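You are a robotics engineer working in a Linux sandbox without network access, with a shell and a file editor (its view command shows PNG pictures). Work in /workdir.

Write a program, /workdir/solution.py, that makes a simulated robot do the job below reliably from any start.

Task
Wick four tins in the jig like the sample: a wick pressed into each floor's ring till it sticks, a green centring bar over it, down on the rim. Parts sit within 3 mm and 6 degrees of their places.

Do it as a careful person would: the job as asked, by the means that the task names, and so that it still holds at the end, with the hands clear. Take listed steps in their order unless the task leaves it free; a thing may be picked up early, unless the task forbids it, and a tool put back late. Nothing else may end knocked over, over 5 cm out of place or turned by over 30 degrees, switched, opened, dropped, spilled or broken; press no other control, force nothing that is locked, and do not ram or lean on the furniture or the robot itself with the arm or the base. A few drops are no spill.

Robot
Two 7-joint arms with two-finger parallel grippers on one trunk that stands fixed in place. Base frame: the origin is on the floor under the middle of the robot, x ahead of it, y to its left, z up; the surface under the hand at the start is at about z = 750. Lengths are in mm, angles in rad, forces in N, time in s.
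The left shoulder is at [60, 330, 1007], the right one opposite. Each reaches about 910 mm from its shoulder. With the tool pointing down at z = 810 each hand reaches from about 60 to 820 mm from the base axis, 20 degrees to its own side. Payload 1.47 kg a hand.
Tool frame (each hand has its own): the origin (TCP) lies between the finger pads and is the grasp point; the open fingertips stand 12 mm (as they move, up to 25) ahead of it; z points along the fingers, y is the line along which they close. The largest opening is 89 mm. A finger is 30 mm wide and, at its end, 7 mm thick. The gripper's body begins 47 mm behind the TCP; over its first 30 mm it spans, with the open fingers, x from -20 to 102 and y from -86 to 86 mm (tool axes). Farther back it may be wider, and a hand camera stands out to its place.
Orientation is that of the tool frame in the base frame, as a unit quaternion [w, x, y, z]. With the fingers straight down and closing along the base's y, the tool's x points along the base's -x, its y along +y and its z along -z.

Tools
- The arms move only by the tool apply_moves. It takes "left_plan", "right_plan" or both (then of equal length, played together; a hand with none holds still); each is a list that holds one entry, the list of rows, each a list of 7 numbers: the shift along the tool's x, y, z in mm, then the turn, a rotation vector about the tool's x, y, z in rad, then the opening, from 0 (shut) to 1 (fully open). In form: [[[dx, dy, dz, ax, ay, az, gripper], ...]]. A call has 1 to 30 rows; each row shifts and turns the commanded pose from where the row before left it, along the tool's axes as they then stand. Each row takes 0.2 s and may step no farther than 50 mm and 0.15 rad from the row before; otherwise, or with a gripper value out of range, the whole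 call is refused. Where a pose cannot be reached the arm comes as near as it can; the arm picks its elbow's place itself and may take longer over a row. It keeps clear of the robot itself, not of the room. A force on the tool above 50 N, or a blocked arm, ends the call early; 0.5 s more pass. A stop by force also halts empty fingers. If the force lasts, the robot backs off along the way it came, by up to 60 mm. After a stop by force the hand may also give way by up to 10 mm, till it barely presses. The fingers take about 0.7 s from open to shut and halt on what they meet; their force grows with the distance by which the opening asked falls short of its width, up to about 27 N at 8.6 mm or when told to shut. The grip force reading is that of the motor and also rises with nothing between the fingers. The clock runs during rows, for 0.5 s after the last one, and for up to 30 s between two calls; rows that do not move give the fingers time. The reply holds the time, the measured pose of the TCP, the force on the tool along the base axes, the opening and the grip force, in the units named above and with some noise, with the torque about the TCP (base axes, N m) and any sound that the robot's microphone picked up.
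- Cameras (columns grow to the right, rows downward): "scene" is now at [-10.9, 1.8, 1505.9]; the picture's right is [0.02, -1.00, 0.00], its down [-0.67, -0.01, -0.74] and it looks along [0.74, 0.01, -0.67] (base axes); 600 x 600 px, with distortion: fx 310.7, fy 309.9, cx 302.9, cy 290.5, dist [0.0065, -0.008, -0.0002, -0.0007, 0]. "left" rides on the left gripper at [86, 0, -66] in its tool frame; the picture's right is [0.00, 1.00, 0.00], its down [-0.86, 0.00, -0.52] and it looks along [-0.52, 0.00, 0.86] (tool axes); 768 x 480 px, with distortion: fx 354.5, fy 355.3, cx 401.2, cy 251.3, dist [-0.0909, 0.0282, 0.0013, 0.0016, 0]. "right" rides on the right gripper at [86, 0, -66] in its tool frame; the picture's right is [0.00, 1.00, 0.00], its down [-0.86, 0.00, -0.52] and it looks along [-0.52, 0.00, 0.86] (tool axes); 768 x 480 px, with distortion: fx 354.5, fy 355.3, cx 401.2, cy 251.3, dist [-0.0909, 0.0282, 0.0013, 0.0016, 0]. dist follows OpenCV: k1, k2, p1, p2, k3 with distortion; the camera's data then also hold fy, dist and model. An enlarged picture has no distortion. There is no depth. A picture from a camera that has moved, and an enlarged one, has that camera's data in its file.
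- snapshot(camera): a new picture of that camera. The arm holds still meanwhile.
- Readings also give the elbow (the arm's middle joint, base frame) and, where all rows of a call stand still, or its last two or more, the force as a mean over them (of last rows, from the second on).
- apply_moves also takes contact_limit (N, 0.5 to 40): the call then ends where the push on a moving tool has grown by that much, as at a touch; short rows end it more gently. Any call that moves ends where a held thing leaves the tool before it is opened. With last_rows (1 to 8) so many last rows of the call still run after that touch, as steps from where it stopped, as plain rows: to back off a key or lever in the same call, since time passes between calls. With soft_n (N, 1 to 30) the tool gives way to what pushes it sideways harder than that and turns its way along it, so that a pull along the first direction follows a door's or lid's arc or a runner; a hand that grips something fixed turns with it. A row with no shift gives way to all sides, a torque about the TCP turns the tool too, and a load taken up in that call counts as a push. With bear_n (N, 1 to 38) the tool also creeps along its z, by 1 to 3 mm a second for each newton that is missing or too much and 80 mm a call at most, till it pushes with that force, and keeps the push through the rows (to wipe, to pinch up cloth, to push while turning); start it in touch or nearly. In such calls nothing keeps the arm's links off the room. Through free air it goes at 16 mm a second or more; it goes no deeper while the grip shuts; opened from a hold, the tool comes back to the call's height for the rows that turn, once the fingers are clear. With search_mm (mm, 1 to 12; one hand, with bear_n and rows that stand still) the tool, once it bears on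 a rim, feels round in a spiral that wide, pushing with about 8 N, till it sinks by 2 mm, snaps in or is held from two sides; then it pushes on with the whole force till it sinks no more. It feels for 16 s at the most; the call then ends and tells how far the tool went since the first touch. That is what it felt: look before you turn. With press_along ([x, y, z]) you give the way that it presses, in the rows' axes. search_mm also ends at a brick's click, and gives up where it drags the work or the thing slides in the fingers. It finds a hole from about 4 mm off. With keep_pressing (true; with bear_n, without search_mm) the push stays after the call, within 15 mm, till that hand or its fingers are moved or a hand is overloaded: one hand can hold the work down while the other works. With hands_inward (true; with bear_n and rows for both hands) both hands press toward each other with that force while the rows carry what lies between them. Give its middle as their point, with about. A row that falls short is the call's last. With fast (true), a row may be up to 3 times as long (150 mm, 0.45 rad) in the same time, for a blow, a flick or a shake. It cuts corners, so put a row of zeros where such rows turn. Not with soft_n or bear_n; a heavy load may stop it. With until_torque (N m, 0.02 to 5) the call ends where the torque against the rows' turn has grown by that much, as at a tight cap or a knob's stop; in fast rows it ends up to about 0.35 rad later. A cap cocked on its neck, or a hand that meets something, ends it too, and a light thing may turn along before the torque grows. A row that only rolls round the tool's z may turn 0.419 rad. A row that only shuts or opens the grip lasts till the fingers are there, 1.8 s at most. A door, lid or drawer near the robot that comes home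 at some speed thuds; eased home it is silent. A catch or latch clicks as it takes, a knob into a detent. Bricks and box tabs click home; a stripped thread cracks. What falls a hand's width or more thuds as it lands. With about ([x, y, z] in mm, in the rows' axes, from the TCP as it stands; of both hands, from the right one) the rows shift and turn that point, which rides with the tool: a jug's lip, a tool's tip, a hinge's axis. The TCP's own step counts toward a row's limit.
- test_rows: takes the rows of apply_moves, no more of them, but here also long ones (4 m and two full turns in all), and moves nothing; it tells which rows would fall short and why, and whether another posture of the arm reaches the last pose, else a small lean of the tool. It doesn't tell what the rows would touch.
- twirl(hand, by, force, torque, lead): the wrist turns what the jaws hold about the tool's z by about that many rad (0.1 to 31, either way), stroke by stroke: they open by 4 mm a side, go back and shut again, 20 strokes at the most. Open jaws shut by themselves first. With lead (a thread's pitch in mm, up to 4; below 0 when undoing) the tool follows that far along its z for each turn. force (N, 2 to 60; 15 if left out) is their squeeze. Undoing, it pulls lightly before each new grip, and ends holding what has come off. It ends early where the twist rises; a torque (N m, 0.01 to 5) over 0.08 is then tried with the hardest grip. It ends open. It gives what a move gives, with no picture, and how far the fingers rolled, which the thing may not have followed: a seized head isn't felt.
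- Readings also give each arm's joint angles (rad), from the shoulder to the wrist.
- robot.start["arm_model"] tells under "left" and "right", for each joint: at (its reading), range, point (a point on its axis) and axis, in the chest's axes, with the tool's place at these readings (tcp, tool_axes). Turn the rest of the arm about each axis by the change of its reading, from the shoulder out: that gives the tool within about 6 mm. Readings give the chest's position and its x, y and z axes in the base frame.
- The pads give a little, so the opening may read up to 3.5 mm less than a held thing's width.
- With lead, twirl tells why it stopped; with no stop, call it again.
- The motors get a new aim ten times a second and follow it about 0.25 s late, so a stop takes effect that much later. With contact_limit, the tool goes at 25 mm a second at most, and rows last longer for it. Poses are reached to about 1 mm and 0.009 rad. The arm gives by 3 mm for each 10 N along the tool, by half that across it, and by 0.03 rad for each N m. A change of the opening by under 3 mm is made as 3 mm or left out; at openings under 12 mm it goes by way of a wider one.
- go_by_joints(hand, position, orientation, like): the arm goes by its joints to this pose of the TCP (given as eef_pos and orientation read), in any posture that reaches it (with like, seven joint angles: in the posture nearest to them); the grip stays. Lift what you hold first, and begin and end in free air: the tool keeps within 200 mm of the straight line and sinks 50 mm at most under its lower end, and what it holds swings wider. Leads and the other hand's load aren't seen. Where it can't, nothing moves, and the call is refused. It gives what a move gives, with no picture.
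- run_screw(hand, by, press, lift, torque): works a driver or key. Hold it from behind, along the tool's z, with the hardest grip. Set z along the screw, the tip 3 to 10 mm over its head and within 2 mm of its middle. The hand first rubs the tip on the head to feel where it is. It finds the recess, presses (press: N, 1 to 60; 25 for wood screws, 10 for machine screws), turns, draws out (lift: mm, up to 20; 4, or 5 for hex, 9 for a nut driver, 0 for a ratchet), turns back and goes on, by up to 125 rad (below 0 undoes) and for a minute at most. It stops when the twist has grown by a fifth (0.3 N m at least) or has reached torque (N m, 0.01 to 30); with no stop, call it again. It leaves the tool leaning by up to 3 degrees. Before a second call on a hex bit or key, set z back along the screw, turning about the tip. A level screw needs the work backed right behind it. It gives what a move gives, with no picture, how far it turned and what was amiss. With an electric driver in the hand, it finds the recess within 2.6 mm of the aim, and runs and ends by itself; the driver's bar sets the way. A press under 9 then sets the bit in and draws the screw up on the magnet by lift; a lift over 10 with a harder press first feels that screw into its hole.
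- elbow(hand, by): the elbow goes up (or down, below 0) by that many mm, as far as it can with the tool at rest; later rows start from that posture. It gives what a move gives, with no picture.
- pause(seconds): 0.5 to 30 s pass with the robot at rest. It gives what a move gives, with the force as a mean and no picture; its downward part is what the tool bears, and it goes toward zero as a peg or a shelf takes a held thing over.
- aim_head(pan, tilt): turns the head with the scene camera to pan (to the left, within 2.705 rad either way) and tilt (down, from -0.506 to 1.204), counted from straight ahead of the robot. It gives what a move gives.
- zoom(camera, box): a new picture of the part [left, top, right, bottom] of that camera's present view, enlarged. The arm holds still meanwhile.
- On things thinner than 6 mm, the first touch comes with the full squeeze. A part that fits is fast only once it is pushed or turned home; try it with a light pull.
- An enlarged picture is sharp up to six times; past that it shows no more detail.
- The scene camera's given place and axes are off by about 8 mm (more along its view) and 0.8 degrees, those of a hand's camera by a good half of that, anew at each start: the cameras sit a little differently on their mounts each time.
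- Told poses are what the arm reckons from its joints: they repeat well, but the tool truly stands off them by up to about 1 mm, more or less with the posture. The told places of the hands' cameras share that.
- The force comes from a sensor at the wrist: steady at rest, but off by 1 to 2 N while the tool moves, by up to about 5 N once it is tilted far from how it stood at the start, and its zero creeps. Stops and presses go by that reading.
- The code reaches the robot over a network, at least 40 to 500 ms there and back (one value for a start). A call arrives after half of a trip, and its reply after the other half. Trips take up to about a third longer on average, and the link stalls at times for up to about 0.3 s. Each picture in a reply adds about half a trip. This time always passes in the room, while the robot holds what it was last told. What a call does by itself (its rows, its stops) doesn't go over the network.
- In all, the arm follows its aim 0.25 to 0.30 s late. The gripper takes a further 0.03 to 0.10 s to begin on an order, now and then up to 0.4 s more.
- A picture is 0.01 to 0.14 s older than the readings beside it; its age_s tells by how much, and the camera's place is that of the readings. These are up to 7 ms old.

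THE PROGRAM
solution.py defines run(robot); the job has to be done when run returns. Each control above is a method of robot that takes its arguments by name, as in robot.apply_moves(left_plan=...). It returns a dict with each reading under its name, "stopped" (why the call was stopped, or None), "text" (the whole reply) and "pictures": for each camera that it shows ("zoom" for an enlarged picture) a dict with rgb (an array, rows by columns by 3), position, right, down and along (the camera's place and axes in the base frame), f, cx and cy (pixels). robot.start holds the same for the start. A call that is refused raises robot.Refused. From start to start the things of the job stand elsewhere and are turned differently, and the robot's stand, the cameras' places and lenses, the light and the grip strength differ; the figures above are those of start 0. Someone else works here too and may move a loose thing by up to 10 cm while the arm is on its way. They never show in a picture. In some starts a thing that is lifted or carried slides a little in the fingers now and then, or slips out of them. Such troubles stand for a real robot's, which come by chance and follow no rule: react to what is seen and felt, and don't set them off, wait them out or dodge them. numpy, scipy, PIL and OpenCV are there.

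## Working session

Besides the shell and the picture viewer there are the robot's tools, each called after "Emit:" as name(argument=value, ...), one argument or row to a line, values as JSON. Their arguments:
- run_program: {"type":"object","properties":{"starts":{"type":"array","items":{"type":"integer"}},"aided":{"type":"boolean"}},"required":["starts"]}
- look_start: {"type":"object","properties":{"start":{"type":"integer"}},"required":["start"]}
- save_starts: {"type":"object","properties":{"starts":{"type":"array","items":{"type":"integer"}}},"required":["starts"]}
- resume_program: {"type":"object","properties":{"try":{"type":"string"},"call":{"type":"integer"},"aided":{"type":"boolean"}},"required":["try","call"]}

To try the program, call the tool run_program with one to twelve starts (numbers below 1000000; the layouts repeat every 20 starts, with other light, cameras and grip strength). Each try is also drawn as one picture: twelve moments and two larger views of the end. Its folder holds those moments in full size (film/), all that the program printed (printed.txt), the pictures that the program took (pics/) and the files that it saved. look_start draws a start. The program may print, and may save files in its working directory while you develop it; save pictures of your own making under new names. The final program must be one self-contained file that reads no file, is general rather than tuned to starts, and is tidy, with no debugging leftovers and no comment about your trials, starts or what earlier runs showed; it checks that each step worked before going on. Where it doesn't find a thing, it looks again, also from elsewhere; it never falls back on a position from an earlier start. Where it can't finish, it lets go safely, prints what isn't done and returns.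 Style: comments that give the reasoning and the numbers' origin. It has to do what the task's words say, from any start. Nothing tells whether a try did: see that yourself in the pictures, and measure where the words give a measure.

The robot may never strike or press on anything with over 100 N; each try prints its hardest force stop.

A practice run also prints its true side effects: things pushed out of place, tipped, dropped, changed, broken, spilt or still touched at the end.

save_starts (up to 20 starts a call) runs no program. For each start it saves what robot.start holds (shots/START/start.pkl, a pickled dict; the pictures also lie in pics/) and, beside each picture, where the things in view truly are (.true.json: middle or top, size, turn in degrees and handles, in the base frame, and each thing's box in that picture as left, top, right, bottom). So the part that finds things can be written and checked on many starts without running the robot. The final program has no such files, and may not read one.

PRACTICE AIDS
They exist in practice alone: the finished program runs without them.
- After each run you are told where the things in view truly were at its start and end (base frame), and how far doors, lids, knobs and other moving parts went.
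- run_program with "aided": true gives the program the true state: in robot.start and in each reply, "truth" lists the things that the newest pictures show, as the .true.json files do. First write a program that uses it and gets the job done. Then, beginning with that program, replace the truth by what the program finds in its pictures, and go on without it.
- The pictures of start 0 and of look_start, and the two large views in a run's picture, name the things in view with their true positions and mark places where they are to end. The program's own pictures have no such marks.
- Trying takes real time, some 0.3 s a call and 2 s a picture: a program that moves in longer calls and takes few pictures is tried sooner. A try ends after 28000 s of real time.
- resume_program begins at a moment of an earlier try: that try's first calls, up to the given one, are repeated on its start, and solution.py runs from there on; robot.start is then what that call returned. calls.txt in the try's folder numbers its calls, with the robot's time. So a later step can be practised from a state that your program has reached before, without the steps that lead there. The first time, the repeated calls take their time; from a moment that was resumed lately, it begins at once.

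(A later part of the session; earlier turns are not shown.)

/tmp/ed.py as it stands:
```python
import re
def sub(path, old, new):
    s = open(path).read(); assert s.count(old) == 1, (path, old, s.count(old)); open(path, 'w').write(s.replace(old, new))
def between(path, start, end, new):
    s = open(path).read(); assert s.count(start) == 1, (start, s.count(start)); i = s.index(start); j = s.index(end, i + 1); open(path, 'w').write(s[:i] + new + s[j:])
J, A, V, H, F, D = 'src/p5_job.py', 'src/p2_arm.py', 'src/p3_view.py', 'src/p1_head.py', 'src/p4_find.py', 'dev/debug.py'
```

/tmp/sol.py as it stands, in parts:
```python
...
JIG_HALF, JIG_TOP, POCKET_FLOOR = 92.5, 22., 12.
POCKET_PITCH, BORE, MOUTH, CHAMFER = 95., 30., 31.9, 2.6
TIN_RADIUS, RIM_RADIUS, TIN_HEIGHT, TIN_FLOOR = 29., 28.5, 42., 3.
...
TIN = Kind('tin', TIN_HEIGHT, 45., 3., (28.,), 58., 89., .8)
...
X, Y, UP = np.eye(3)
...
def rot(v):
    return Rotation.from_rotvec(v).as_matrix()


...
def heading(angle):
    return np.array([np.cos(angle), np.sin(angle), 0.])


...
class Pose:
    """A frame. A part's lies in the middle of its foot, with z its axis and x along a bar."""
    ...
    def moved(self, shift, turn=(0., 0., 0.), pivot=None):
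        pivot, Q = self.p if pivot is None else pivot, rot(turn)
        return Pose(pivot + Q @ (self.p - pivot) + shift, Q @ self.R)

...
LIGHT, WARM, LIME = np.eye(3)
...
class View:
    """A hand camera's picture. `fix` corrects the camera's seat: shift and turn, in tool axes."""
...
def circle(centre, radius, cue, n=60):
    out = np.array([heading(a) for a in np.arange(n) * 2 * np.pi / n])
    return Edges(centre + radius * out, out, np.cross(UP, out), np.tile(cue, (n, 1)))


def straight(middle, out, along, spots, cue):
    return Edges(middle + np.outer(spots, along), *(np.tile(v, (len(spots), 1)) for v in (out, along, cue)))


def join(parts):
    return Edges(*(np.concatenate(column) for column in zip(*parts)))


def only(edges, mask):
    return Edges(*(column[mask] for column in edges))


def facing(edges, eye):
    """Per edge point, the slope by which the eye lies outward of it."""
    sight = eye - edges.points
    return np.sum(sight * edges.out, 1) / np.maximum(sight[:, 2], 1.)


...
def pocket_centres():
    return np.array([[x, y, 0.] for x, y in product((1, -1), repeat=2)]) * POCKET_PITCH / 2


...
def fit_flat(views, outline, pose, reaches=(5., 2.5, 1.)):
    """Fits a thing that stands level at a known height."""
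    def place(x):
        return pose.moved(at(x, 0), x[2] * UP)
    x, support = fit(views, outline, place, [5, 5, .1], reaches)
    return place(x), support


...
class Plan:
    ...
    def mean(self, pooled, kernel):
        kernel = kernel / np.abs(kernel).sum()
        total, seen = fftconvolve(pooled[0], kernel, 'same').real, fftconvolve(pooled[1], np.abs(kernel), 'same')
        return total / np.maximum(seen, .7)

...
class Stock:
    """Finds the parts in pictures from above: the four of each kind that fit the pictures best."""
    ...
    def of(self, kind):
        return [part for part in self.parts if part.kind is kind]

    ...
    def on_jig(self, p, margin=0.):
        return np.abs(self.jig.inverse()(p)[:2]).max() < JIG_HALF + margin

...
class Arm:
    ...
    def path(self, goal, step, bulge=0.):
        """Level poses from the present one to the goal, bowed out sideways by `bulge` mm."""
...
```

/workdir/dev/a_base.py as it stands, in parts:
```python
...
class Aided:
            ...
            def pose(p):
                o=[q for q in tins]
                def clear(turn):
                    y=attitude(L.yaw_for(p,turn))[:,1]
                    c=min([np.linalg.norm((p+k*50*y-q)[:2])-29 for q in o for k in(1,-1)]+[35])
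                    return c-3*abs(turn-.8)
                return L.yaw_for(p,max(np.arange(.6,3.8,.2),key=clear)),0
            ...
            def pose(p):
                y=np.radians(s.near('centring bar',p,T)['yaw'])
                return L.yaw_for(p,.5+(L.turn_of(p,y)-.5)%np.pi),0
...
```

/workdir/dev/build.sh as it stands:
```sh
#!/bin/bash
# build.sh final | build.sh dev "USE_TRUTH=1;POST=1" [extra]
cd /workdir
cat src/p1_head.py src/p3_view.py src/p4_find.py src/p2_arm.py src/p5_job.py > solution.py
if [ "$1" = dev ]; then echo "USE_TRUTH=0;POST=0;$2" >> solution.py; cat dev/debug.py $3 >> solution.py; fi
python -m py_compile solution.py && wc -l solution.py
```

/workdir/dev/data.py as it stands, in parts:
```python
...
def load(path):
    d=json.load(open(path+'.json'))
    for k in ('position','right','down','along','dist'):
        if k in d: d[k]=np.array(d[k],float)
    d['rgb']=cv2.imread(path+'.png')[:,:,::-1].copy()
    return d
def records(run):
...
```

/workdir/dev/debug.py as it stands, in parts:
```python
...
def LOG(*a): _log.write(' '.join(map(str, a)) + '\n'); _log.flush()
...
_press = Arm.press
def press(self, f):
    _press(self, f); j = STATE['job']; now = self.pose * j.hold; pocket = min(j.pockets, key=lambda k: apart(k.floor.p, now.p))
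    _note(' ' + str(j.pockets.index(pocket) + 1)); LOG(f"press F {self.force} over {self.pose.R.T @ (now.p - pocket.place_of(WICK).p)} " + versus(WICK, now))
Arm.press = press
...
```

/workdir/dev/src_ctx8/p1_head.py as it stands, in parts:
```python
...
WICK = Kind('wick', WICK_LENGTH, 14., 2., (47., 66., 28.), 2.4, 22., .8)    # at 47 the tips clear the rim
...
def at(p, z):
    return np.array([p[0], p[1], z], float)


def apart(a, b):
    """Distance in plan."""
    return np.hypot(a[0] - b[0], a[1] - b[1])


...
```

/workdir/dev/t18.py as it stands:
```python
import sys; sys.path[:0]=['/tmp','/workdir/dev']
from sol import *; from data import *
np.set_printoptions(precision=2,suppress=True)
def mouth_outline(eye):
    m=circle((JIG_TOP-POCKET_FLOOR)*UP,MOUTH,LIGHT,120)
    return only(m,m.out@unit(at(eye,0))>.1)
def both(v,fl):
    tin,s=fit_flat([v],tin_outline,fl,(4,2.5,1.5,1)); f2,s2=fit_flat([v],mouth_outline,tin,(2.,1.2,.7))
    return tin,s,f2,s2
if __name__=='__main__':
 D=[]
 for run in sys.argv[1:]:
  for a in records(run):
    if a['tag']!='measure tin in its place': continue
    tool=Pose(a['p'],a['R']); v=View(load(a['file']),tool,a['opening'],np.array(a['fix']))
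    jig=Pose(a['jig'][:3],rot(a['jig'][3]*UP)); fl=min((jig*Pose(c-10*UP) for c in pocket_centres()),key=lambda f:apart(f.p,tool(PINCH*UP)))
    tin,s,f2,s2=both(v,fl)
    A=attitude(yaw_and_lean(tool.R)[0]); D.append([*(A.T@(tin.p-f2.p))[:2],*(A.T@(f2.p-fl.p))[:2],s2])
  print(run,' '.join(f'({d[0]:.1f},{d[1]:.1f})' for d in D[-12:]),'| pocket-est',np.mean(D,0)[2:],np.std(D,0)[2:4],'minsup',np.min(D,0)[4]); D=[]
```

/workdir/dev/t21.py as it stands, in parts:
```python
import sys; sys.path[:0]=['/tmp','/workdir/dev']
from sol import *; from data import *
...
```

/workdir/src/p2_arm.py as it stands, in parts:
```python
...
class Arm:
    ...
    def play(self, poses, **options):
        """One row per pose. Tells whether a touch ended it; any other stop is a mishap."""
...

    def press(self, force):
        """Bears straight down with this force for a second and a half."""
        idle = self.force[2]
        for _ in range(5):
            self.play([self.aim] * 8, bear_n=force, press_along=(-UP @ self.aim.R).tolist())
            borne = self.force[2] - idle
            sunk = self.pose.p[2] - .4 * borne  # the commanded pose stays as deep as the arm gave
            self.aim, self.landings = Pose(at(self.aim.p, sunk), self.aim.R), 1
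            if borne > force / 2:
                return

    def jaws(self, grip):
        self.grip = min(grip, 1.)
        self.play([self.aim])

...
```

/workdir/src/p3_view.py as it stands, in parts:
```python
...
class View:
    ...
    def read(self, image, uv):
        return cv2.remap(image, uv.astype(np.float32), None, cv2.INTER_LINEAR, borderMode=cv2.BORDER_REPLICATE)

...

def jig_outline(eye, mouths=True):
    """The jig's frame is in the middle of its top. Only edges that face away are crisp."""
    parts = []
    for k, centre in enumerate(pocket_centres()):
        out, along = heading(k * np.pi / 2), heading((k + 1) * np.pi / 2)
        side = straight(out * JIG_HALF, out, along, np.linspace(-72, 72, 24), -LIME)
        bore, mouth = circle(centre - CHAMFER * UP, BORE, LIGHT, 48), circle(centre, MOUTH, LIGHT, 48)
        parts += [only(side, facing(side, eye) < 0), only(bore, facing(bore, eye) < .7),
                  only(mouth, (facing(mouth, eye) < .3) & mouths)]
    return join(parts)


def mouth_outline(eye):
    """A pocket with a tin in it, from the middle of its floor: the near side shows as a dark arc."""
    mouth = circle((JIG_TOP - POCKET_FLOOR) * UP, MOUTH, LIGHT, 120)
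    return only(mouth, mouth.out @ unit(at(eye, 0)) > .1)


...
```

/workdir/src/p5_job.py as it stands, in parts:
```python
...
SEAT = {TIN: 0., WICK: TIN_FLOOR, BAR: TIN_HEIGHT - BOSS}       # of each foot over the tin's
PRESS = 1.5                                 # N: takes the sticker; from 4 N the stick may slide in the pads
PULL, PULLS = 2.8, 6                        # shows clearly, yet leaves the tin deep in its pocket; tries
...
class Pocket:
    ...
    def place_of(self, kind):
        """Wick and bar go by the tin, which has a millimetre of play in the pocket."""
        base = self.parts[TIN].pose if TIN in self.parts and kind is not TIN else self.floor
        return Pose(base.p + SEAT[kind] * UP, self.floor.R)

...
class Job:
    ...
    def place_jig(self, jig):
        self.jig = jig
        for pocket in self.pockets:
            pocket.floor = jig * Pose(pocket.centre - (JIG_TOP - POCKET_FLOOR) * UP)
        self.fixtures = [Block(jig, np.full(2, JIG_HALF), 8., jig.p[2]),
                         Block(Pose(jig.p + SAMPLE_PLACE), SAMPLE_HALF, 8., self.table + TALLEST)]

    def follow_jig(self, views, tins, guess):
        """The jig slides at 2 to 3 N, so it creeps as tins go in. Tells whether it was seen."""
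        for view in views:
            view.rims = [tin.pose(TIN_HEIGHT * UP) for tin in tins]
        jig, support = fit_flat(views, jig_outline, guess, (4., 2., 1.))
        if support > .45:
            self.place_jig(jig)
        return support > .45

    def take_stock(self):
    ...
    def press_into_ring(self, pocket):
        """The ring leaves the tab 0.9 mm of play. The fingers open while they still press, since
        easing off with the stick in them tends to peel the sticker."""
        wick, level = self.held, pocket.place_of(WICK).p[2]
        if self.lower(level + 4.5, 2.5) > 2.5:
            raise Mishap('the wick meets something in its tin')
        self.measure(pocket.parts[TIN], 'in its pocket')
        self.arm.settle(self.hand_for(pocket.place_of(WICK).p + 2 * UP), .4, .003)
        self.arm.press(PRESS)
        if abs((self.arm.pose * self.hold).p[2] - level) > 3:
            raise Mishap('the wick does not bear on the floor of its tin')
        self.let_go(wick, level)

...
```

```bash
cd /workdir; cat dev/x10.py; grep -v "^    #" runs/056_start*/log.txt | grep -B5 "!! set_wick: the wick is off" | cut -c1-200 | head -30; grep -n "follow_jig" runs/055_start*/log.txt | cut -c1-150
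```

```text
# ---- experiment: does the release after a pull peel the sticker? Each cycle ends in a tilt test.
def tilt_test(job, pocket):
    tin, arm = pocket.parts[TIN], job.left
    wick = pocket.parts.pop(WICK)
    job.pick(tin, job.choose_grasp(arm, tin, [pocket.floor])[0])
    arm.rise(100, 25.); up = arm.aim
    way = max((1, -1), key=lambda s: arm.can_follow([up.moved(0, s * a * up.R[:, 1]) for a in np.linspace(.12, .6, 5)]) + .1 * s)
    arm.play([up.moved(0, way * a * up.R[:, 1]) for a in np.linspace(.12, .6, 5)])
    arm.look(); t, w = true_near(TIN, arm.pose.p), true_near(WICK, arm.pose.p)
    arm.line(up); arm.settle(job.hand_for(pocket.floor.p + 16 * UP)); job.lower(pocket.floor.p[2] - .5, 1.5, 8.); job.let_go(tin, pocket.floor.p[2])
    arm.line(job.hover(arm.aim), 20.); job.measure(tin, 'back')
    wick.pose = pocket.place_of(WICK); pocket.parts[WICK] = wick
    return 'S' if abs(t['tilt'] - w['tilt']) < 3 else 'x'

def retry(job, f):
    try: return f()
    except Mishap: job.free_hand(); job.take_stock(); return f()

def run(robot):
    job = Job(Spy(robot)); STATE['job'] = job
    try:
        job.find_and_calibrate(); job.take_stock()
        for pocket in job.pockets: retry(job, lambda: job.set_tin(pocket))
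    except Exception:
        print(_tb.format_exc()[-500:]); return
    survey = Job.survey
    for pocket in job.pockets:
        notes = ''
        try:
            for k in range(CYCLES):
                STATE['presses'] = ''; LOG('CYCLE', k)
                Job.survey = survey if k == 0 else lambda *a: None
                retry(job, lambda: job.set_wick(pocket)) if k == 0 else job.set_wick(pocket)
                notes += ' ' + ''.join(c for c in STATE['presses'] if c in '+-') + tilt_test(job, pocket); LOG('RESULT', notes)
                if notes[-1] == 'x': break
        except Exception as e:
            notes += ' !' + str(e)[:60]; LOG(_tb.format_exc()); job.free_hand()
        print(notes)
runs/056_start10/log.txt:measure tin in its pocket (0.0s): [tin [615.5 217.5 761.3] tilt 0.0 err [ 0.5 -0.5 -0.7] truetilt 0] x=[0.63 0.25 0.  ] sup=0.98
runs/056_start10/log.txt:off_centre tin (0.0s): [-1.2, -0.7] sup=1.00
runs/056_start10/log.txt:sight tin (0.0s): x=[ 0.13  0.14 -0.22] sup=1.00
runs/056_start10/log.txt:sight tin (0.0s): x=[-1.32 -0.09  1.67] sup=0.98
runs/056_start10/log.txt:lifts_tin tin (0.1s): +
runs/056_start10/log.txt:!! set_wick: the wick is off its place x=[-1.32 -0.09  1.67] sup=0.98
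--
runs/056_start8/log.txt:measure tin in its pocket (0.0s): [tin [467.6 185.9 760.1] tilt 0.0 err [ 0.6 -0.1 -1.9] truetilt 0] x=[0.15 0.05 0.  ] sup=0.99
runs/056_start8/log.txt:off_centre tin (0.0s): [-0.6, -0.9] sup=1.00
runs/056_start8/log.txt:sight tin (0.0s): x=[ 0.01 -0.01  0.  ] sup=0.98
runs/056_start8/log.txt:sight tin (0.0s): x=[-1.15  0.75  2.72] sup=0.95
runs/056_start8/log.txt:lifts_tin tin (0.1s): +
runs/056_start8/log.txt:!! set_wick: the wick is off its place x=[-1.15  0.75  2.72] sup=0.95
--
runs/056_start8/log.txt:measure tin in its pocket (0.0s): [tin [563.2  91.3 760.1] tilt 0.0 err [ 1.2 -0.7 -1.9] truetilt 0] x=[ 0.53 -0.29  0.  ] sup=0.84
runs/056_start8/log.txt:off_centre tin (0.0s): [-1.3, -0.6] sup=1.00
runs/056_start8/log.txt:sight tin (0.0s): x=[-0.08 -0.08  0.18] sup=0.87
runs/056_start8/log.txt:sight tin (0.0s): x=[-2.16  0.47  2.46] sup=0.83
runs/056_start8/log.txt:lifts_tin tin (0.1s): +
runs/056_start8/log.txt:!! set_wick: the wick is off its place x=[-2.16  0.47  2.46] sup=0.83
runs/055_start10/log.txt:58:follow_jig (0.1s): True [662.8 171.  770.7] yaw 0.005 x=[-0.17  0.49  0.  ] sup=0.81
runs/055_start10/log.txt:101:follow_jig (0.0s): True [662.7 170.8 770.7] yaw 0.004 x=[-0.05 -0.16 -0.  ] sup=0.84
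runs/055_start10/log.txt:150:follow_jig (0.0s): True [662.5 170.7 770.7] yaw 0.002 x=[-0.23 -0.14 -0.  ] sup=0.82
runs/055_start10/log.txt:181:follow_jig (0.0s): True [663.2 170.6 770.7] yaw 0.000 x=[ 0.66 -0.15 -0.  ] sup=0.78
runs/055_start10/log.txt:213:follow_jig (0.0s): True [662.9 169.9 770.7] yaw 0.002 x=[-0.27 -0.63  0.  ] sup=0.61
runs/055_start10/log.txt:642:follow_jig (0.1s): True [662.5 170.7 770.7] yaw 0.003 x=[-0.4   0.77  0.  ] sup=0.53
runs/055_start3/log.txt:58:follow_jig (0.2s): True [545.  175.9 770.4] yaw 0.158 x=[-0.89 -0.41 -0.01] sup=0.70
runs/055_start3/log.txt:136:follow_jig (0.0s): True [545.7 176.5 770.4] yaw 0.165 x=[0.76 0.67 0.01] sup=0.83
runs/055_start3/log.txt:167:follow_jig (0.0s): True [544.7 177.1 770.4] yaw 0.172 x=[-0.99  0.62  0.01] sup=0.80
runs/055_start3/log.txt:204:follow_jig (0.0s): True [544.3 176.7 770.4] yaw 0.169 x=[-0.45 -0.43 -0.  ] sup=0.75
runs/055_start3/log.txt:232:follow_jig (0.0s): True [544.1 177.1 770.4] yaw 0.169 x=[-0.18  0.37 -0.  ] sup=0.75
runs/055_start3/log.txt:582:follow_jig (0.2s): False [544.1 177.1 770.4] yaw 0.169 x=[ 0.02 -0.16 -0.  ] sup=0.45
runs/055_start3/log.txt:583:follow_jig (0.2s): False [544.1 177.1 770.4] yaw 0.169 x=[1.51 0.32 0.01] sup=0.45
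runs/055_start3/log.txt:608:follow_jig (0.2s): True [544.5 176.7 770.4] yaw 0.168 x=[ 0.4  -0.38 -0.  ] sup=0.47
```

```bash
cd /workdir; cat dev/data.py; cat dev/t19.py | head -50; cat dev/sum.sh; cat dev/resume.py; ls runs | tail -30; du -sh runs; df -h /workdir | tail -1
```

```text
import json,glob,sys,numpy as np,cv2
from scipy.spatial.transform import Rotation
def load(path):
    d=json.load(open(path+'.json'))
    for k in ('position','right','down','along','dist'):
        if k in d: d[k]=np.array(d[k],float)
    d['rgb']=cv2.imread(path+'.png')[:,:,::-1].copy()
    return d
def records(run):
    fs=sorted([f[:-4] for f in glob.glob(f'/workdir/runs/{run}/pics/*.png') if not f.split('/')[-1].startswith('000') and 'scene' not in f],key=lambda f:int(f.split('/')[-1].split('_')[0]))
    ms=[json.loads(l) for l in open(f'/workdir/runs/{run}/meta.jsonl')]
    it=iter(fs)
    for m in ms:
        w,x,y,z=m['q']; m['R']=Rotation.from_quat([x,y,z,w]).as_matrix(); m['p']=np.array(m['p'])
        for f in it:
            if np.linalg.norm(np.array(json.load(open(f+'.json'))['position'])-m['p']-m['R']@[86,0,-66])<12: m['file']=f; break
    return [m for m in ms if 'file' in m]
def near(m,name,p):
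    l=[t for t in m['truth'] if t['name']==name]
    return min(l,key=lambda t:np.hypot(t['centre'][0]-p[0],t['centre'][1]-p[1])) if l else None
def draw(view,outline=None,found=None,k=1):
    im=np.ascontiguousarray(view.rgb[:,:,::-1]).copy()
    if k!=1: im=cv2.resize(im,None,fx=k,fy=k,interpolation=cv2.INTER_CUBIC)
    cs,_=cv2.findContours(cv2.resize(1-view.clear,None,fx=k,fy=k,interpolation=0),cv2.RETR_LIST,cv2.CHAIN_APPROX_NONE); cv2.drawContours(im,cs,-1,(255,128,0),1)
    if outline is not None:
        for u in view.project(outline[0]): cv2.circle(im,tuple(np.clip((u+.5)*k-.5,-1e4,1e4).round().astype(int)),1,(0,255,0),-1)
    if found is not None:
        for u,w in zip(found[0],found[2]):
            if w>.2: cv2.circle(im,tuple(((u+.5)*k-.5).round().astype(int)),1,(255,0,255),-1)
    return im
def sheet(ims,n,name='a',w=None):
    w=w or min(768,1728//n); h=int(w*ims[0].shape[0]/ims[0].shape[1])
    ims=[cv2.resize(i,(w,h),interpolation=cv2.INTER_AREA) for i in ims]; ims+=[ims[0]*0]*(-len(ims)%n)
    cv2.imwrite(f'/workdir/pics/{name}.png',np.vstack([np.hstack(ims[i:i+n]) for i in range(0,len(ims),n)]))
from t18 import *
rows=[]
for run in sys.argv[1:]:
  ms=[m for m in records(run) if m['tag'].startswith('rim_height')]; out=''
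  for a,b in zip(ms[::2],ms[1::2]):
    tool=Pose(a['p'],a['R']); v=View(load(a['file']),tool,a['opening'],np.array(a['fix']))
    jig=Pose(a['jig'][:3],rot(a['jig'][3]*UP)); fl=min((jig*Pose(c-10*UP) for c in pocket_centres()),key=lambda f:apart(f.p,tool(PINCH*UP)))
    tin,s,f2,s2=both(v,fl)
    v2=View(load(b['file']),Pose(b['p'],b['R']),b['opening'],np.array(b['fix']))
    z=[fit([w],tin_outline,tin.moved,[2,2,4],(4.,2.,1.))[0][2] for w in (v,v2)]
    ok=z[1]-z[0]>1.2; A=attitude(yaw_and_lean(tool.R)[0]); d=(A.T@(tin.p-f2.p))[:2]
    if s2>.6 and np.hypot(*d)<2: rows.append([*d,ok,*(A.T@(b['p']-a['p']))[:2]])
    out+=f" {'+' if ok else '-'}({d[0]:.1f},{d[1]:.1f})"+('' if s2>.6 else '?')
  print(run,out[:400])
r=np.array(rows); n=np.hypot(r[:,0],r[:,1])
for lo,hi in((0,.4),(.4,.6),(.6,.8),(.8,1),(1,2)): k=(n>=lo)&(n<hi); print(lo,hi,int(r[k,2].sum()),'of',k.sum())
#!/bin/bash
for r in "$@"; do echo "== $r"; grep -h -E "FINAL|^!!|^PM|Traceback" runs/$r/log.txt | sed -E 's/^survey[^F]*FINAL//' | cut -c1-170; done
"""python dev/resume.py RUN N > header: state of the last picture at or before call N"""
import json,sys
ms=[json.loads(l) for l in open(f'/workdir/runs/{sys.argv[1]}/meta.jsonl')]
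m=[m for m in ms if m['n']<=int(sys.argv[2]) and m['side']=='left'][-1]; r=[m for m in ms if m['side']=='right'][-1]
print('META =',{k:m[k] for k in ('fix','jig','hold')}|{'rfix':r['fix']})
print('''
def resumed(robot):
    spy = Spy(robot); spy.start = dict(robot.start)
    spy.start['pictures'] = {s: robot.snapshot(camera=s)['pictures'][s] for s in ('right', 'left')}
    job = Job(spy); STATE['job'] = job; job.arm = job.left
    job.left.fix, job.right.fix = np.array(META['fix']), np.array(META['rfix'])
    job.table = META['jig'][2] - JIG_TOP; job.place_jig(Pose(META['jig'][:3], rot(META['jig'][3] * UP)))
    job.hold = Pose(META['hold'][:3], rot(META['hold'][3:])); job.left.grip = 0.
    for k in job.pockets: k.parts[TIN] = Part(TIN, k.floor)
    return job, min(job.pockets, key=lambda k: apart(k.floor.p, job.left.pose.p))
''')
039_start13
039_start3
039_start6
040_start4
041_start4
042_start0
042_start15
043_start14
043_start8
044_start14
044_start8
045_start1
045_start3
045_start7
046_start3
046_start8
047_start3
047_start8
048_start3
048_start9
049_start8
050_start3
051_start3
052_start3
053_start3
054_start3
055_start10
055_start3
056_start10
056_start8
3.5G	runs
/dev/vda        252G  5.0G   77G   7% /
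```

```bash
cd /workdir; dev/build.sh final; cp solution.py /tmp/sol.py; cat > dev/t23.py <<'E'
import sys; sys.path[:0]=['/tmp','/workdir/dev']
from sol import *
from data import *
def outline2(eye, filled):
    parts = []
    for k, centre in enumerate(pocket_centres()):
        out, along = heading(k * np.pi / 2), heading((k + 1) * np.pi / 2)
        side = straight(out * JIG_HALF, out, along, np.linspace(-72, 72, 24), -LIME)
        bore, mouth = circle(centre - CHAMFER * UP, BORE, LIGHT, 48), circle(centre, MOUTH, LIGHT, 48)
        parts += [only(side, facing(side, eye) < 0), only(bore, (facing(bore, eye) < .7) & (not filled)),
                  only(mouth, (facing(mouth, eye) < .3) | filled)]
    return join(parts)
for run in sys.argv[1:]:
    ms=records(run); groups=[]
    for m in ms:
        if m['tag']=='scan' and m['jig'] and m['side']=='left':
            if groups and groups[-1][-1]['i']==ms.index(m)-1 if 0 else (groups and m['n']-groups[-1][-1]['n']<8): groups[-1].append(m)
            else: groups.append([m])
    for g in groups[1:]:
        g=g[:10]; m=g[0]; jig=Pose(m['jig'][:3],rot(m['jig'][3]*UP))
        views=[View(load(a['file']),Pose(a['p'],a['R']),a['opening'],np.array(a['fix'])) for a in g]
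        st=Stock(views,jig); tins=[t for t in st.of(TIN) if st.on_jig(t.pose.p)]
        tj=[t for a in g for t in a['truth'] if 'jig' in t['name']]
        for v in views: v.rims=[t.pose(TIN_HEIGHT*UP) for t in st.of(TIN)]
        print(run,m['n'],len(tins),np.round(jig.p,1),tj and tj[0]['centre'])
        for name,o in (('old',jig_outline),('new',lambda e:outline2(e,True))):
            for d in (0,2):
                p,s=fit_flat(views,o,jig.moved(d*X),(4.,2.,1.)); print('  ',name,d,np.round(p.p-jig.p,2),round(p.yaw-jig.yaw,4),round(s,2))
        print('   tins mean',np.round(np.mean([t.pose.p for t in tins],0)-jig.p,2))
E
python dev/t23.py 055_start3 055_start10
```

```text
1533 solution.py
055_start3 467 4 [544.1 177.1 770.4] [546.0, 176.0, 761.0]
   old 0 [ 0.02 -0.16  0.  ] -0.0015 0.45
   old 2 [ 0.37 -0.03  0.  ] -0.0005 0.44
   new 0 [ 0.24 -0.44  0.  ] -0.0061 0.59
   new 2 [ 0.26 -0.42  0.  ] -0.006 0.59
   tins mean [ -0.5   -0.27 -10.  ]
055_start10 487 4 [662.9 169.9 770.7] [663.0, 172.0, 761.0]
   old 0 [-0.4   0.77  0.  ] 0.0008 0.53
   old 2 [-0.37  0.77  0.  ] 0.0011 0.54
   new 0 [-0.05  0.81  0.  ] 0.0018 0.7
   new 2 [-0.05  0.81  0.  ] 0.0018 0.7
   tins mean [ -0.29   0.5  -10.  ]
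```

```bash
cd /workdir; cat > /tmp/e.py <<'E'
exec(open('/tmp/ed.py').read())
between(V, 'def jig_outline(', 'def mouth_outline', '''def jig_outline(eye, mouths=True, filled=(False,) * 4):
    """The jig's frame is in the middle of its top. Only edges that face away are crisp, but
    a pocket with a tin in it has a dark mouth all round, and no bore to be seen."""
    parts = []
    for k, (centre, full) in enumerate(zip(pocket_centres(), filled)):
        out, along = heading(k * np.pi / 2), heading((k + 1) * np.pi / 2)
        side = straight(out * JIG_HALF, out, along, np.linspace(-72, 72, 24), -LIME)
        bore, mouth = circle(centre - CHAMFER * UP, BORE, LIGHT, 48), circle(centre, MOUTH, LIGHT, 48)
        parts += [only(side, facing(side, eye) < 0), only(bore, (facing(bore, eye) < .7) & (not full)),
                  only(mouth, (facing(mouth, eye) < .3) & mouths | full)]
    return join(parts)


''')
sub(J, '''        jig, support = fit_flat(views, jig_outline, guess, (4., 2., 1.))
        if support > .45:
            self.place_jig(jig)
        return support > .45
''', '''        filled = [any(apart(centre, tin.pose.p) < 10 for tin in tins) for centre in guess(pocket_centres())]
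        jig, support = fit_flat(views, lambda eye: jig_outline(eye, filled=filled), guess, (4., 2., 1.))
        if support > .4:
            self.place_jig(jig)
        return support > .4
''')
between(A, '    def press(self, force):', '    def jaws(', '''    def press(self, force, idle):
        """Bears straight down with this force for a second and a half. The sensor's zero creeps
        by more than that force, so it counts from `idle`, a reading taken in free air."""
        for _ in range(5):
            self.play([self.aim] * 8, bear_n=max(idle + force, 1.), press_along=(-UP @ self.aim.R).tolist())
            borne = self.force[2] - idle
            sunk = self.pose.p[2] - .4 * borne  # the commanded pose stays as deep as the arm gave
            self.aim, self.landings = Pose(at(self.aim.p, sunk), self.aim.R), 1
            if borne > .6 * force:
                return

''')
sub(J, '''        wick, level = self.held, pocket.place_of(WICK).p[2]
''', '''        wick, level, idle = self.held, pocket.place_of(WICK).p[2], self.arm.force[2]
''')
sub(J, "self.arm.press(PRESS)", "self.arm.press(PRESS, idle)")
sub(J, "PRESS = 1.5                                 #", "PRESS = 2.                                  #")
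sub(D, "def press(self, f):\n    _press(self, f);", "def press(self, f, idle):\n    _press(self, f, idle);")
sub(D, 'LOG(f"press F {self.force} over', 'LOG(f"press F {self.force} idle {idle} over')
E
python /tmp/e.py; dev/build.sh dev "POST=1"; cat start0/pics/000_scene.json | head -c 1500; ls start0/pics; python - <<'E'
import json
d=json.load(open('/workdir/shots/0/pics/000_scene.true.json')) if __import__('os').path.exists('/workdir/shots/0/pics/000_scene.true.json') else None
print(str(d)[:2500])
E
```

```text
1664 solution.py
{"position": [-10.9, 1.8, 1505.9], "right": [0.0194, -0.9998, 0.0], "down": [-0.6728, -0.013, -0.7397], "along": [0.7395, 0.0143, -0.673], "f": 310.7, "cx": 302.9, "cy": 290.5, "fy": 309.9, "dist": [0.0065, -0.008, -0.0002, -0.0007, 0], "model": "radial", "age_s": 0.112}000_left.json
000_left.png
000_right.json
000_right.png
000_scene.json
000_scene.png
{'time_s': 0.0, 'things': [{'name': 'wicking jig', 'centre': [640.0, 64.0, 761.0], 'size': [185.0, 185.0, 22.0], 'yaw': 88.0, 'tilt': 0, 'foot_top_z': [750.0, 772.0], 'box': [259, 299, 322, 348]}, {'name': 'candle tin', 'centre': [636.0, 417.0, 771.0], 'size': [58.0, 58.0, 42.0], 'yaw': 94.0, 'tilt': 0, 'foot_top_z': [750.0, 792.0], 'box': [169, 308, 192, 330]}, {'name': 'tabbed wick', 'centre': [645.0, -91.0, 796.0], 'size': [15.0, 15.0, 76.0], 'yaw': -88.0, 'tilt': 0, 'foot_top_z': [758.0, 834.0], 'box': [339, 305, 344, 323]}, {'name': 'centring bar', 'centre': [461.0, -145.0, 758.0], 'size': [76.0, 18.0, 16.0], 'yaw': 171.0, 'tilt': 0, 'foot_top_z': [750.0, 766.0], 'box': [361, 360, 370, 386]}, {'name': 'candle tin', 'centre': [478.0, 111.0, 771.0], 'size': [58.0, 58.0, 42.0], 'yaw': 57.0, 'tilt': 0, 'foot_top_z': [750.0, 792.0], 'box': [261, 351, 283, 377]}, {'name': 'tabbed wick', 'centre':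 [647.0, -129.0, 796.0], 'size': [15.0, 15.0, 76.0], 'yaw': -88.0, 'tilt': 0, 'foot_top_z': [758.0, 834.0], 'box': [350, 305, 356, 323]}, {'name': 'centring bar', 'centre': [472.0, -35.0, 758.0], 'size': [76.0, 18.0, 16.0], 'yaw': -126.0, 'tilt': 0, 'foot_top_z': [750.0, 766.0], 'box': [312, 359, 338, 379]}, {'name': 'candle tin', 'centre': [517.0, 328.0, 771.0], 'size': [58.0, 58.0, 42.0], 'yaw': 172.0, 'tilt': 0, 'foot_top_z': [750.0, 792.0], 'box': [186, 339, 210, 363]}, {'name': 'tabbed wick', 'centre': [648.0, -167.0, 796.0], 'size': [15.0, 15.0, 76.0], 'yaw': -88.0, 'tilt': 0, 'foot_top_z': [758.0, 834.0], 'box': [362, 305, 368, 323]}, {'name': 'centring bar', 'centre': [564.0, -127.0, 758.0], 'size': [76.0, 18.0, 16.0], 'yaw': 89.0, 'tilt': 0, 'foot_top_z': [750.0, 766.0], 'box': [342, 338, 368, 346]}, {'name': 'candle tin', 'centre': [504.0, 221.0, 771.0], 'size': [58.0, 58.0, 42.0], 'yaw': -168.0, 'tilt': 0, 'foot_top_z': [750.0, 792.0], 'box': [223, 342, 246, 368]}, {'name': 'tabbed wick', 'centre': [649.0, -205.0, 796.0], 'size': [15.0, 15.0, 76.0], 'yaw': -88.0, 'tilt': 0, 'foot_top_z': [758.0, 834.0], 'box': [375, 304, 381, 323]}, {'name': 'centring bar', 'centre': [565.0, -260.0, 758.0], 'size': [76.0, 18.0, 16.0], 'yaw': 82.0, 'tilt': 0, 'foot_top_z': [750.0, 766.0], 'box': [387, 337, 414, 348]}, {'name': 'wick plate', 'centre': [644.0, -148.0, 754.0], 'size': [160.0, 50.0, 8.0], 'yaw': -88.0, 'tilt': 0, 'foot_top_z': [750.0, 758.0], 'box': [333, 316, 386, 330]}]}
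```

View /workdir/start0/pics/000_left.png

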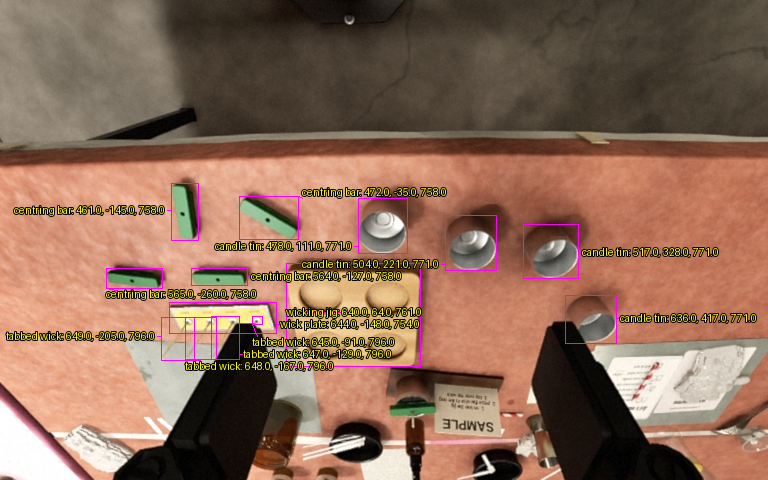

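Emit:
run_program(
  starts=[10,4,13,6],
  aided=true,
)

```text
start 10: the program ran to its end; ended at 871 s after 580 calls; force stops 0; side effects: none; picture: runs/057_start10/film.png
truly, at the start (base frame, mm): wicking jig middle [663.0, 172.0, 761.0], turned -90.0 degrees; candle tin middle [509.0, 311.0, 771.0], turned 92.0 degrees; tabbed wick middle [690.0, -58.0, 796.0], turned -87.0 degrees; centring bar middle [590.0, -11.0, 758.0], turned -54.0 degrees; candle tin middle [637.0, 472.0, 771.0], turned 149.0 degrees; tabbed wick middle [692.0, -96.0, 796.0], turned -87.0 degrees; centring bar middle [531.0, -88.0, 758.0], turned 17.0 degrees; candle tin middle [510.0, 30.0, 771.0], turned 172.0 degrees; tabbed wick middle [693.0, -134.0, 796.0], turned -87.0 degrees; centring bar middle [537.0, -211.0, 758.0], turned 176.0 degrees; candle tin middle [500.0, 187.0, 771.0], turned -25.0 degrees; tabbed wick middle [695.0, -172.0, 796.0], turned -87.0 degrees; centring bar middle [686.0, -259.0, 758.0], turned 16.0 degrees; wick plate middle [690.0, -116.0, 754.0], turned -87.0 degrees
truly, at the end (base frame, mm): wicking jig middle [662.0, 172.0, 761.0], turned -90.0 degrees; candle tin middle [615.0, 219.0, 783.0], turned 83.0 degrees; centring bar middle [709.0, 218.0, 806.0], turned -89.0 degrees; candle tin middle [616.0, 124.0, 783.0], turned 120.0 degrees; tabbed wick middle [616.0, 218.0, 803.0], turned -42.0 degrees; centring bar middle [616.0, 218.0, 806.0], turned 90.0 degrees; candle tin middle [711.0, 125.0, 783.0], turned -167.0 degrees; candle tin middle [709.0, 219.0, 783.0], turned -23.0 degrees; tabbed wick middle [616.0, 123.0, 803.0], turned -37.0 degrees; centring bar middle [616.0, 123.0, 806.0], turned 90.0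 degrees; sample board middle [870.0, 143.0, 793.0], turned -90.0 degrees; wick plate middle [689.0, -116.0, 754.0], turned -87.0 degrees; record card middle [848.0, 414.0, 751.0], turned -88.0 degrees; scent strip middle [983.0, 1.0, 783.0], turned -120.0 degrees; candle jar middle [939.0, -101.0, 798.0], turned -20.0 degrees; scent strip middle [1012.0, -3.0, 779.0], turned -100.0 degrees
truly, parts that move: spray button slides from 0 (shut) to 4 (open) mm: -0 at the start, -0 to -0 on the way, -0 at the end
All four tins are wicked.
presses  1+ 2+ 3+ 4+ t 672.2 cpu 46
bonds  S(0.0,0.0) S(0.0,0.0) S(0.0,0.0) S(0.3,0.0)

start 4: the program ran to its end; ended at 811 s after 588 calls; force stops 0; side effects: none; picture: runs/057_start4/film.png
truly, at the start (base frame, mm): wicking jig middle [465.0, 240.0, 761.0], turned -90.0 degrees; candle tin middle [443.0, 452.0, 771.0], turned -40.0 degrees; tabbed wick middle [499.0, 36.0, 796.0], turned -95.0 degrees; centring bar middle [391.0, -28.0, 758.0], turned -113.0 degrees; candle tin middle [413.0, 560.0, 771.0], turned -32.0 degrees; tabbed wick middle [496.0, -2.0, 796.0], turned -95.0 degrees; centring bar middle [374.0, 430.0, 758.0], turned 94.0 degrees; candle tin middle [382.0, 85.0, 771.0], turned 125.0 degrees; tabbed wick middle [493.0, -40.0, 796.0], turned -95.0 degrees; centring bar middle [318.0, 232.0, 758.0], turned -55.0 degrees; candle tin middle [311.0, 433.0, 771.0], turned -98.0 degrees; tabbed wick middle [490.0, -77.0, 796.0], turned -95.0 degrees; centring bar middle [292.0, -55.0, 758.0], turned -70.0 degrees; wick plate middle [492.0, -20.0, 754.0], turned -95.0 degrees; metal sheet middle [679.0, -38.0, 751.0], turned -93.0 degrees; candle jar middle [739.0, 49.0, 798.0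], turned -20.0 degrees
truly, at the end (base frame, mm): wicking jig middle [464.0, 239.0, 761.0], turned -89.0 degrees; candle tin middle [512.0, 192.0, 783.0], turned -70.0 degrees; tabbed wick middle [512.0, 286.0, 803.0], turned -126.0 degrees; centring bar middle [512.0, 191.0, 806.0], turned -90.0 degrees; candle tin middle [417.0, 192.0, 783.0], turned -83.0 degrees; tabbed wick middle [416.0, 286.0, 803.0], turned -124.0 degrees; centring bar middle [416.0, 286.0, 806.0], turned 90.0 degrees; candle tin middle [511.0, 287.0, 783.0], turned 161.0 degrees; tabbed wick middle [512.0, 191.0, 803.0], turned -142.0 degrees; centring bar middle [512.0, 286.0, 806.0], turned -90.0 degrees; candle tin middle [417.0, 286.0, 783.0], turned -123.0 degrees; tabbed wick middle [417.0, 192.0, 803.0], turned -66.0 degrees; centring bar middle [417.0, 191.0, 806.0], turned -89.0 degrees; wick plate middle [491.0, -20.0, 754.0], turned -95.0 degrees; sample board middle [626.0, 349.0, 793.0], turned -84.0 degrees; candle jar middle [739.0, 49.0, 798.0], turned -20.0 degrees
truly, parts that move: spray button slides from 0 (shut) to 4 (open) mm: -0 at the start, -0 to -0 on the way, -0 at the end
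All four tins are wicked.
presses  cp 1+ 2- 2+ 3+ 4+ t 641.6 cpu 44
bonds  S(0.0,0.0) S(0.0,0.3) S(0.0,0.0) S(0.0,0.0)

start 13: the program ran to its end; ended at 728 s after 595 calls; force stops 0; side effects: none; picture: runs/057_start13/film.png
truly, at the start (base frame, mm): wicking jig middle [465.0, 40.0, 761.0], turned -90.0 degrees; candle tin middle [381.0, 339.0, 771.0], turned 8.0 degrees; tabbed wick middle [491.0, -129.0, 796.0], turned -93.0 degrees; centring bar middle [316.0, -242.0, 758.0], turned 95.0 degrees; candle tin middle [462.0, 289.0, 771.0], turned -88.0 degrees; tabbed wick middle [489.0, -167.0, 796.0], turned -93.0 degrees; centring bar middle [375.0, -145.0, 758.0], turned 15.0 degrees; candle tin middle [366.0, 220.0, 771.0], turned -79.0 degrees; tabbed wick middle [486.0, -205.0, 796.0], turned -93.0 degrees; centring bar middle [319.0, -6.0, 758.0], turned 35.0 degrees; candle tin middle [314.0, 105.0, 771.0], turned 91.0 degrees; tabbed wick middle [484.0, -242.0, 796.0], turned -93.0 degrees; centring bar middle [387.0, -244.0, 758.0], turned 178.0 degrees; sample board middle [648.0, 49.0, 793.0], turned -93.0 degrees; spray button middle [775.0, 106.0, 854.0], slid to -0.0 (shut 0.0, open 4.0); wick plate middle [484.0, -185.0, 754.0], turned -93.0 degrees
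truly, at the end (base frame, mm): wicking jig middle [465.0, 40.0, 761.0], turned -90.0 degrees; candle tin middle [418.0, -8.0, 783.0], turned -40.0 degrees; tabbed wick middle [513.0, 87.0, 803.0], turned -145.0 degrees; centring bar middle [418.0, -9.0, 806.0], turned 90.0 degrees; candle tin middle [513.0, -8.0, 783.0], turned -112.0 degrees; tabbed wick middle [418.0, 86.0, 803.0], turned -145.0 degrees; centring bar middle [418.0, 86.0, 806.0], turned 90.0 degrees; candle tin middle [417.0, 86.0, 783.0], turned -93.0 degrees; centring bar middle [514.0, 87.0, 806.0], turned 90.0 degrees; candle tin middle [512.0, 87.0, 783.0], turned 107.0 degrees; tabbed wick middle [418.0, -7.0, 803.0], turned -80.0 degrees; centring bar middle [513.0, -9.0, 806.0], turned -90.0 degrees; wick plate middle [485.0, -186.0, 754.0], turned -93.0 degrees; sample board middle [648.0, 49.0, 793.0], turned -93.0 degrees; candle jar middle [739.0, -151.0, 798.0], turned -20.0 degrees; metal sheet middle [679.0, -238.0, 751.0], turned -93.0 degrees
truly, parts that move: spray button slides from 0 (shut) to 4 (open) mm: -0 at the start, -0 to -0 on the way, -0 at the end
All four tins are wicked.
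presses  cp 1+ 2- 2+ 3+ 4+ t 575.5 cpu 48
bonds  S(0.0,0.3) S(0.0,0.0) S(0.0,-0.3) x(2.0,3.3)

start 6: the program ran to its end; ended at 736 s after 582 calls; force stops 0; side effects: none; picture: runs/057_start6/film.png
truly, at the start (base frame, mm): wicking jig middle [665.0, 240.0, 761.0], turned -90.0 degrees; candle tin middle [582.0, 431.0, 771.0], turned -105.0 degrees; tabbed wick middle [642.0, 82.0, 796.0], turned -84.0 degrees; centring bar middle [549.0, 58.0, 758.0], turned -168.0 degrees; candle tin middle [587.0, 566.0, 771.0], turned -35.0 degrees; tabbed wick middle [645.0, 44.0, 796.0], turned -84.0 degrees; centring bar middle [510.0, 302.0, 758.0], turned -27.0 degrees; candle tin middle [688.0, 396.0, 771.0], turned 67.0 degrees; tabbed wick middle [649.0, 7.0, 796.0], turned -84.0 degrees; centring bar middle [537.0, -58.0, 758.0], turned -55.0 degrees; candle tin middle [492.0, 418.0, 771.0], turned -22.0 degrees; tabbed wick middle [653.0, -31.0, 796.0], turned -84.0 degrees; centring bar middle [508.0, 209.0, 758.0], turned 16.0 degrees; wick plate middle [644.0, 25.0, 754.0], turned -84.0 degrees
truly, at the end (base frame, mm): wicking jig middle [664.0, 240.0, 761.0], turned -90.0 degrees; candle tin middle [617.0, 287.0, 783.0], turned -119.0 degrees; tabbed wick middle [712.0, 287.0, 803.0], turned -126.0 degrees; centring bar middle [712.0, 192.0, 806.0], turned -90.0 degrees; candle tin middle [617.0, 192.0, 783.0], turned -74.0 degrees; tabbed wick middle [618.0, 288.0, 803.0], turned -116.0 degrees; centring bar middle [618.0, 287.0, 806.0], turned -90.0 degrees; candle tin middle [712.0, 193.0, 783.0], turned 47.0 degrees; tabbed wick middle [712.0, 193.0, 803.0], turned -142.0 degrees; centring bar middle [617.0,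 192.0, 806.0], turned -90.0 degrees; candle tin middle [711.0, 287.0, 783.0], turned -36.0 degrees; tabbed wick middle [617.0, 192.0, 803.0], turned -65.0 degrees; centring bar middle [712.0, 287.0, 806.0], turned 91.0 degrees; wick plate middle [645.0, 25.0, 754.0], turned -84.0 degrees; sample board middle [818.0, 313.0, 793.0], turned -90.0 degrees; candle jar middle [939.0, 49.0, 798.0], turned -20.0 degrees
All four tins are wicked.
presses  1- 1+ 2+ 3+ 4+ t 550.8 cpu 42
bonds  S(0.0,0.0) S(0.0,0.0) S(0.0,0.0) S(0.0,0.0)
```

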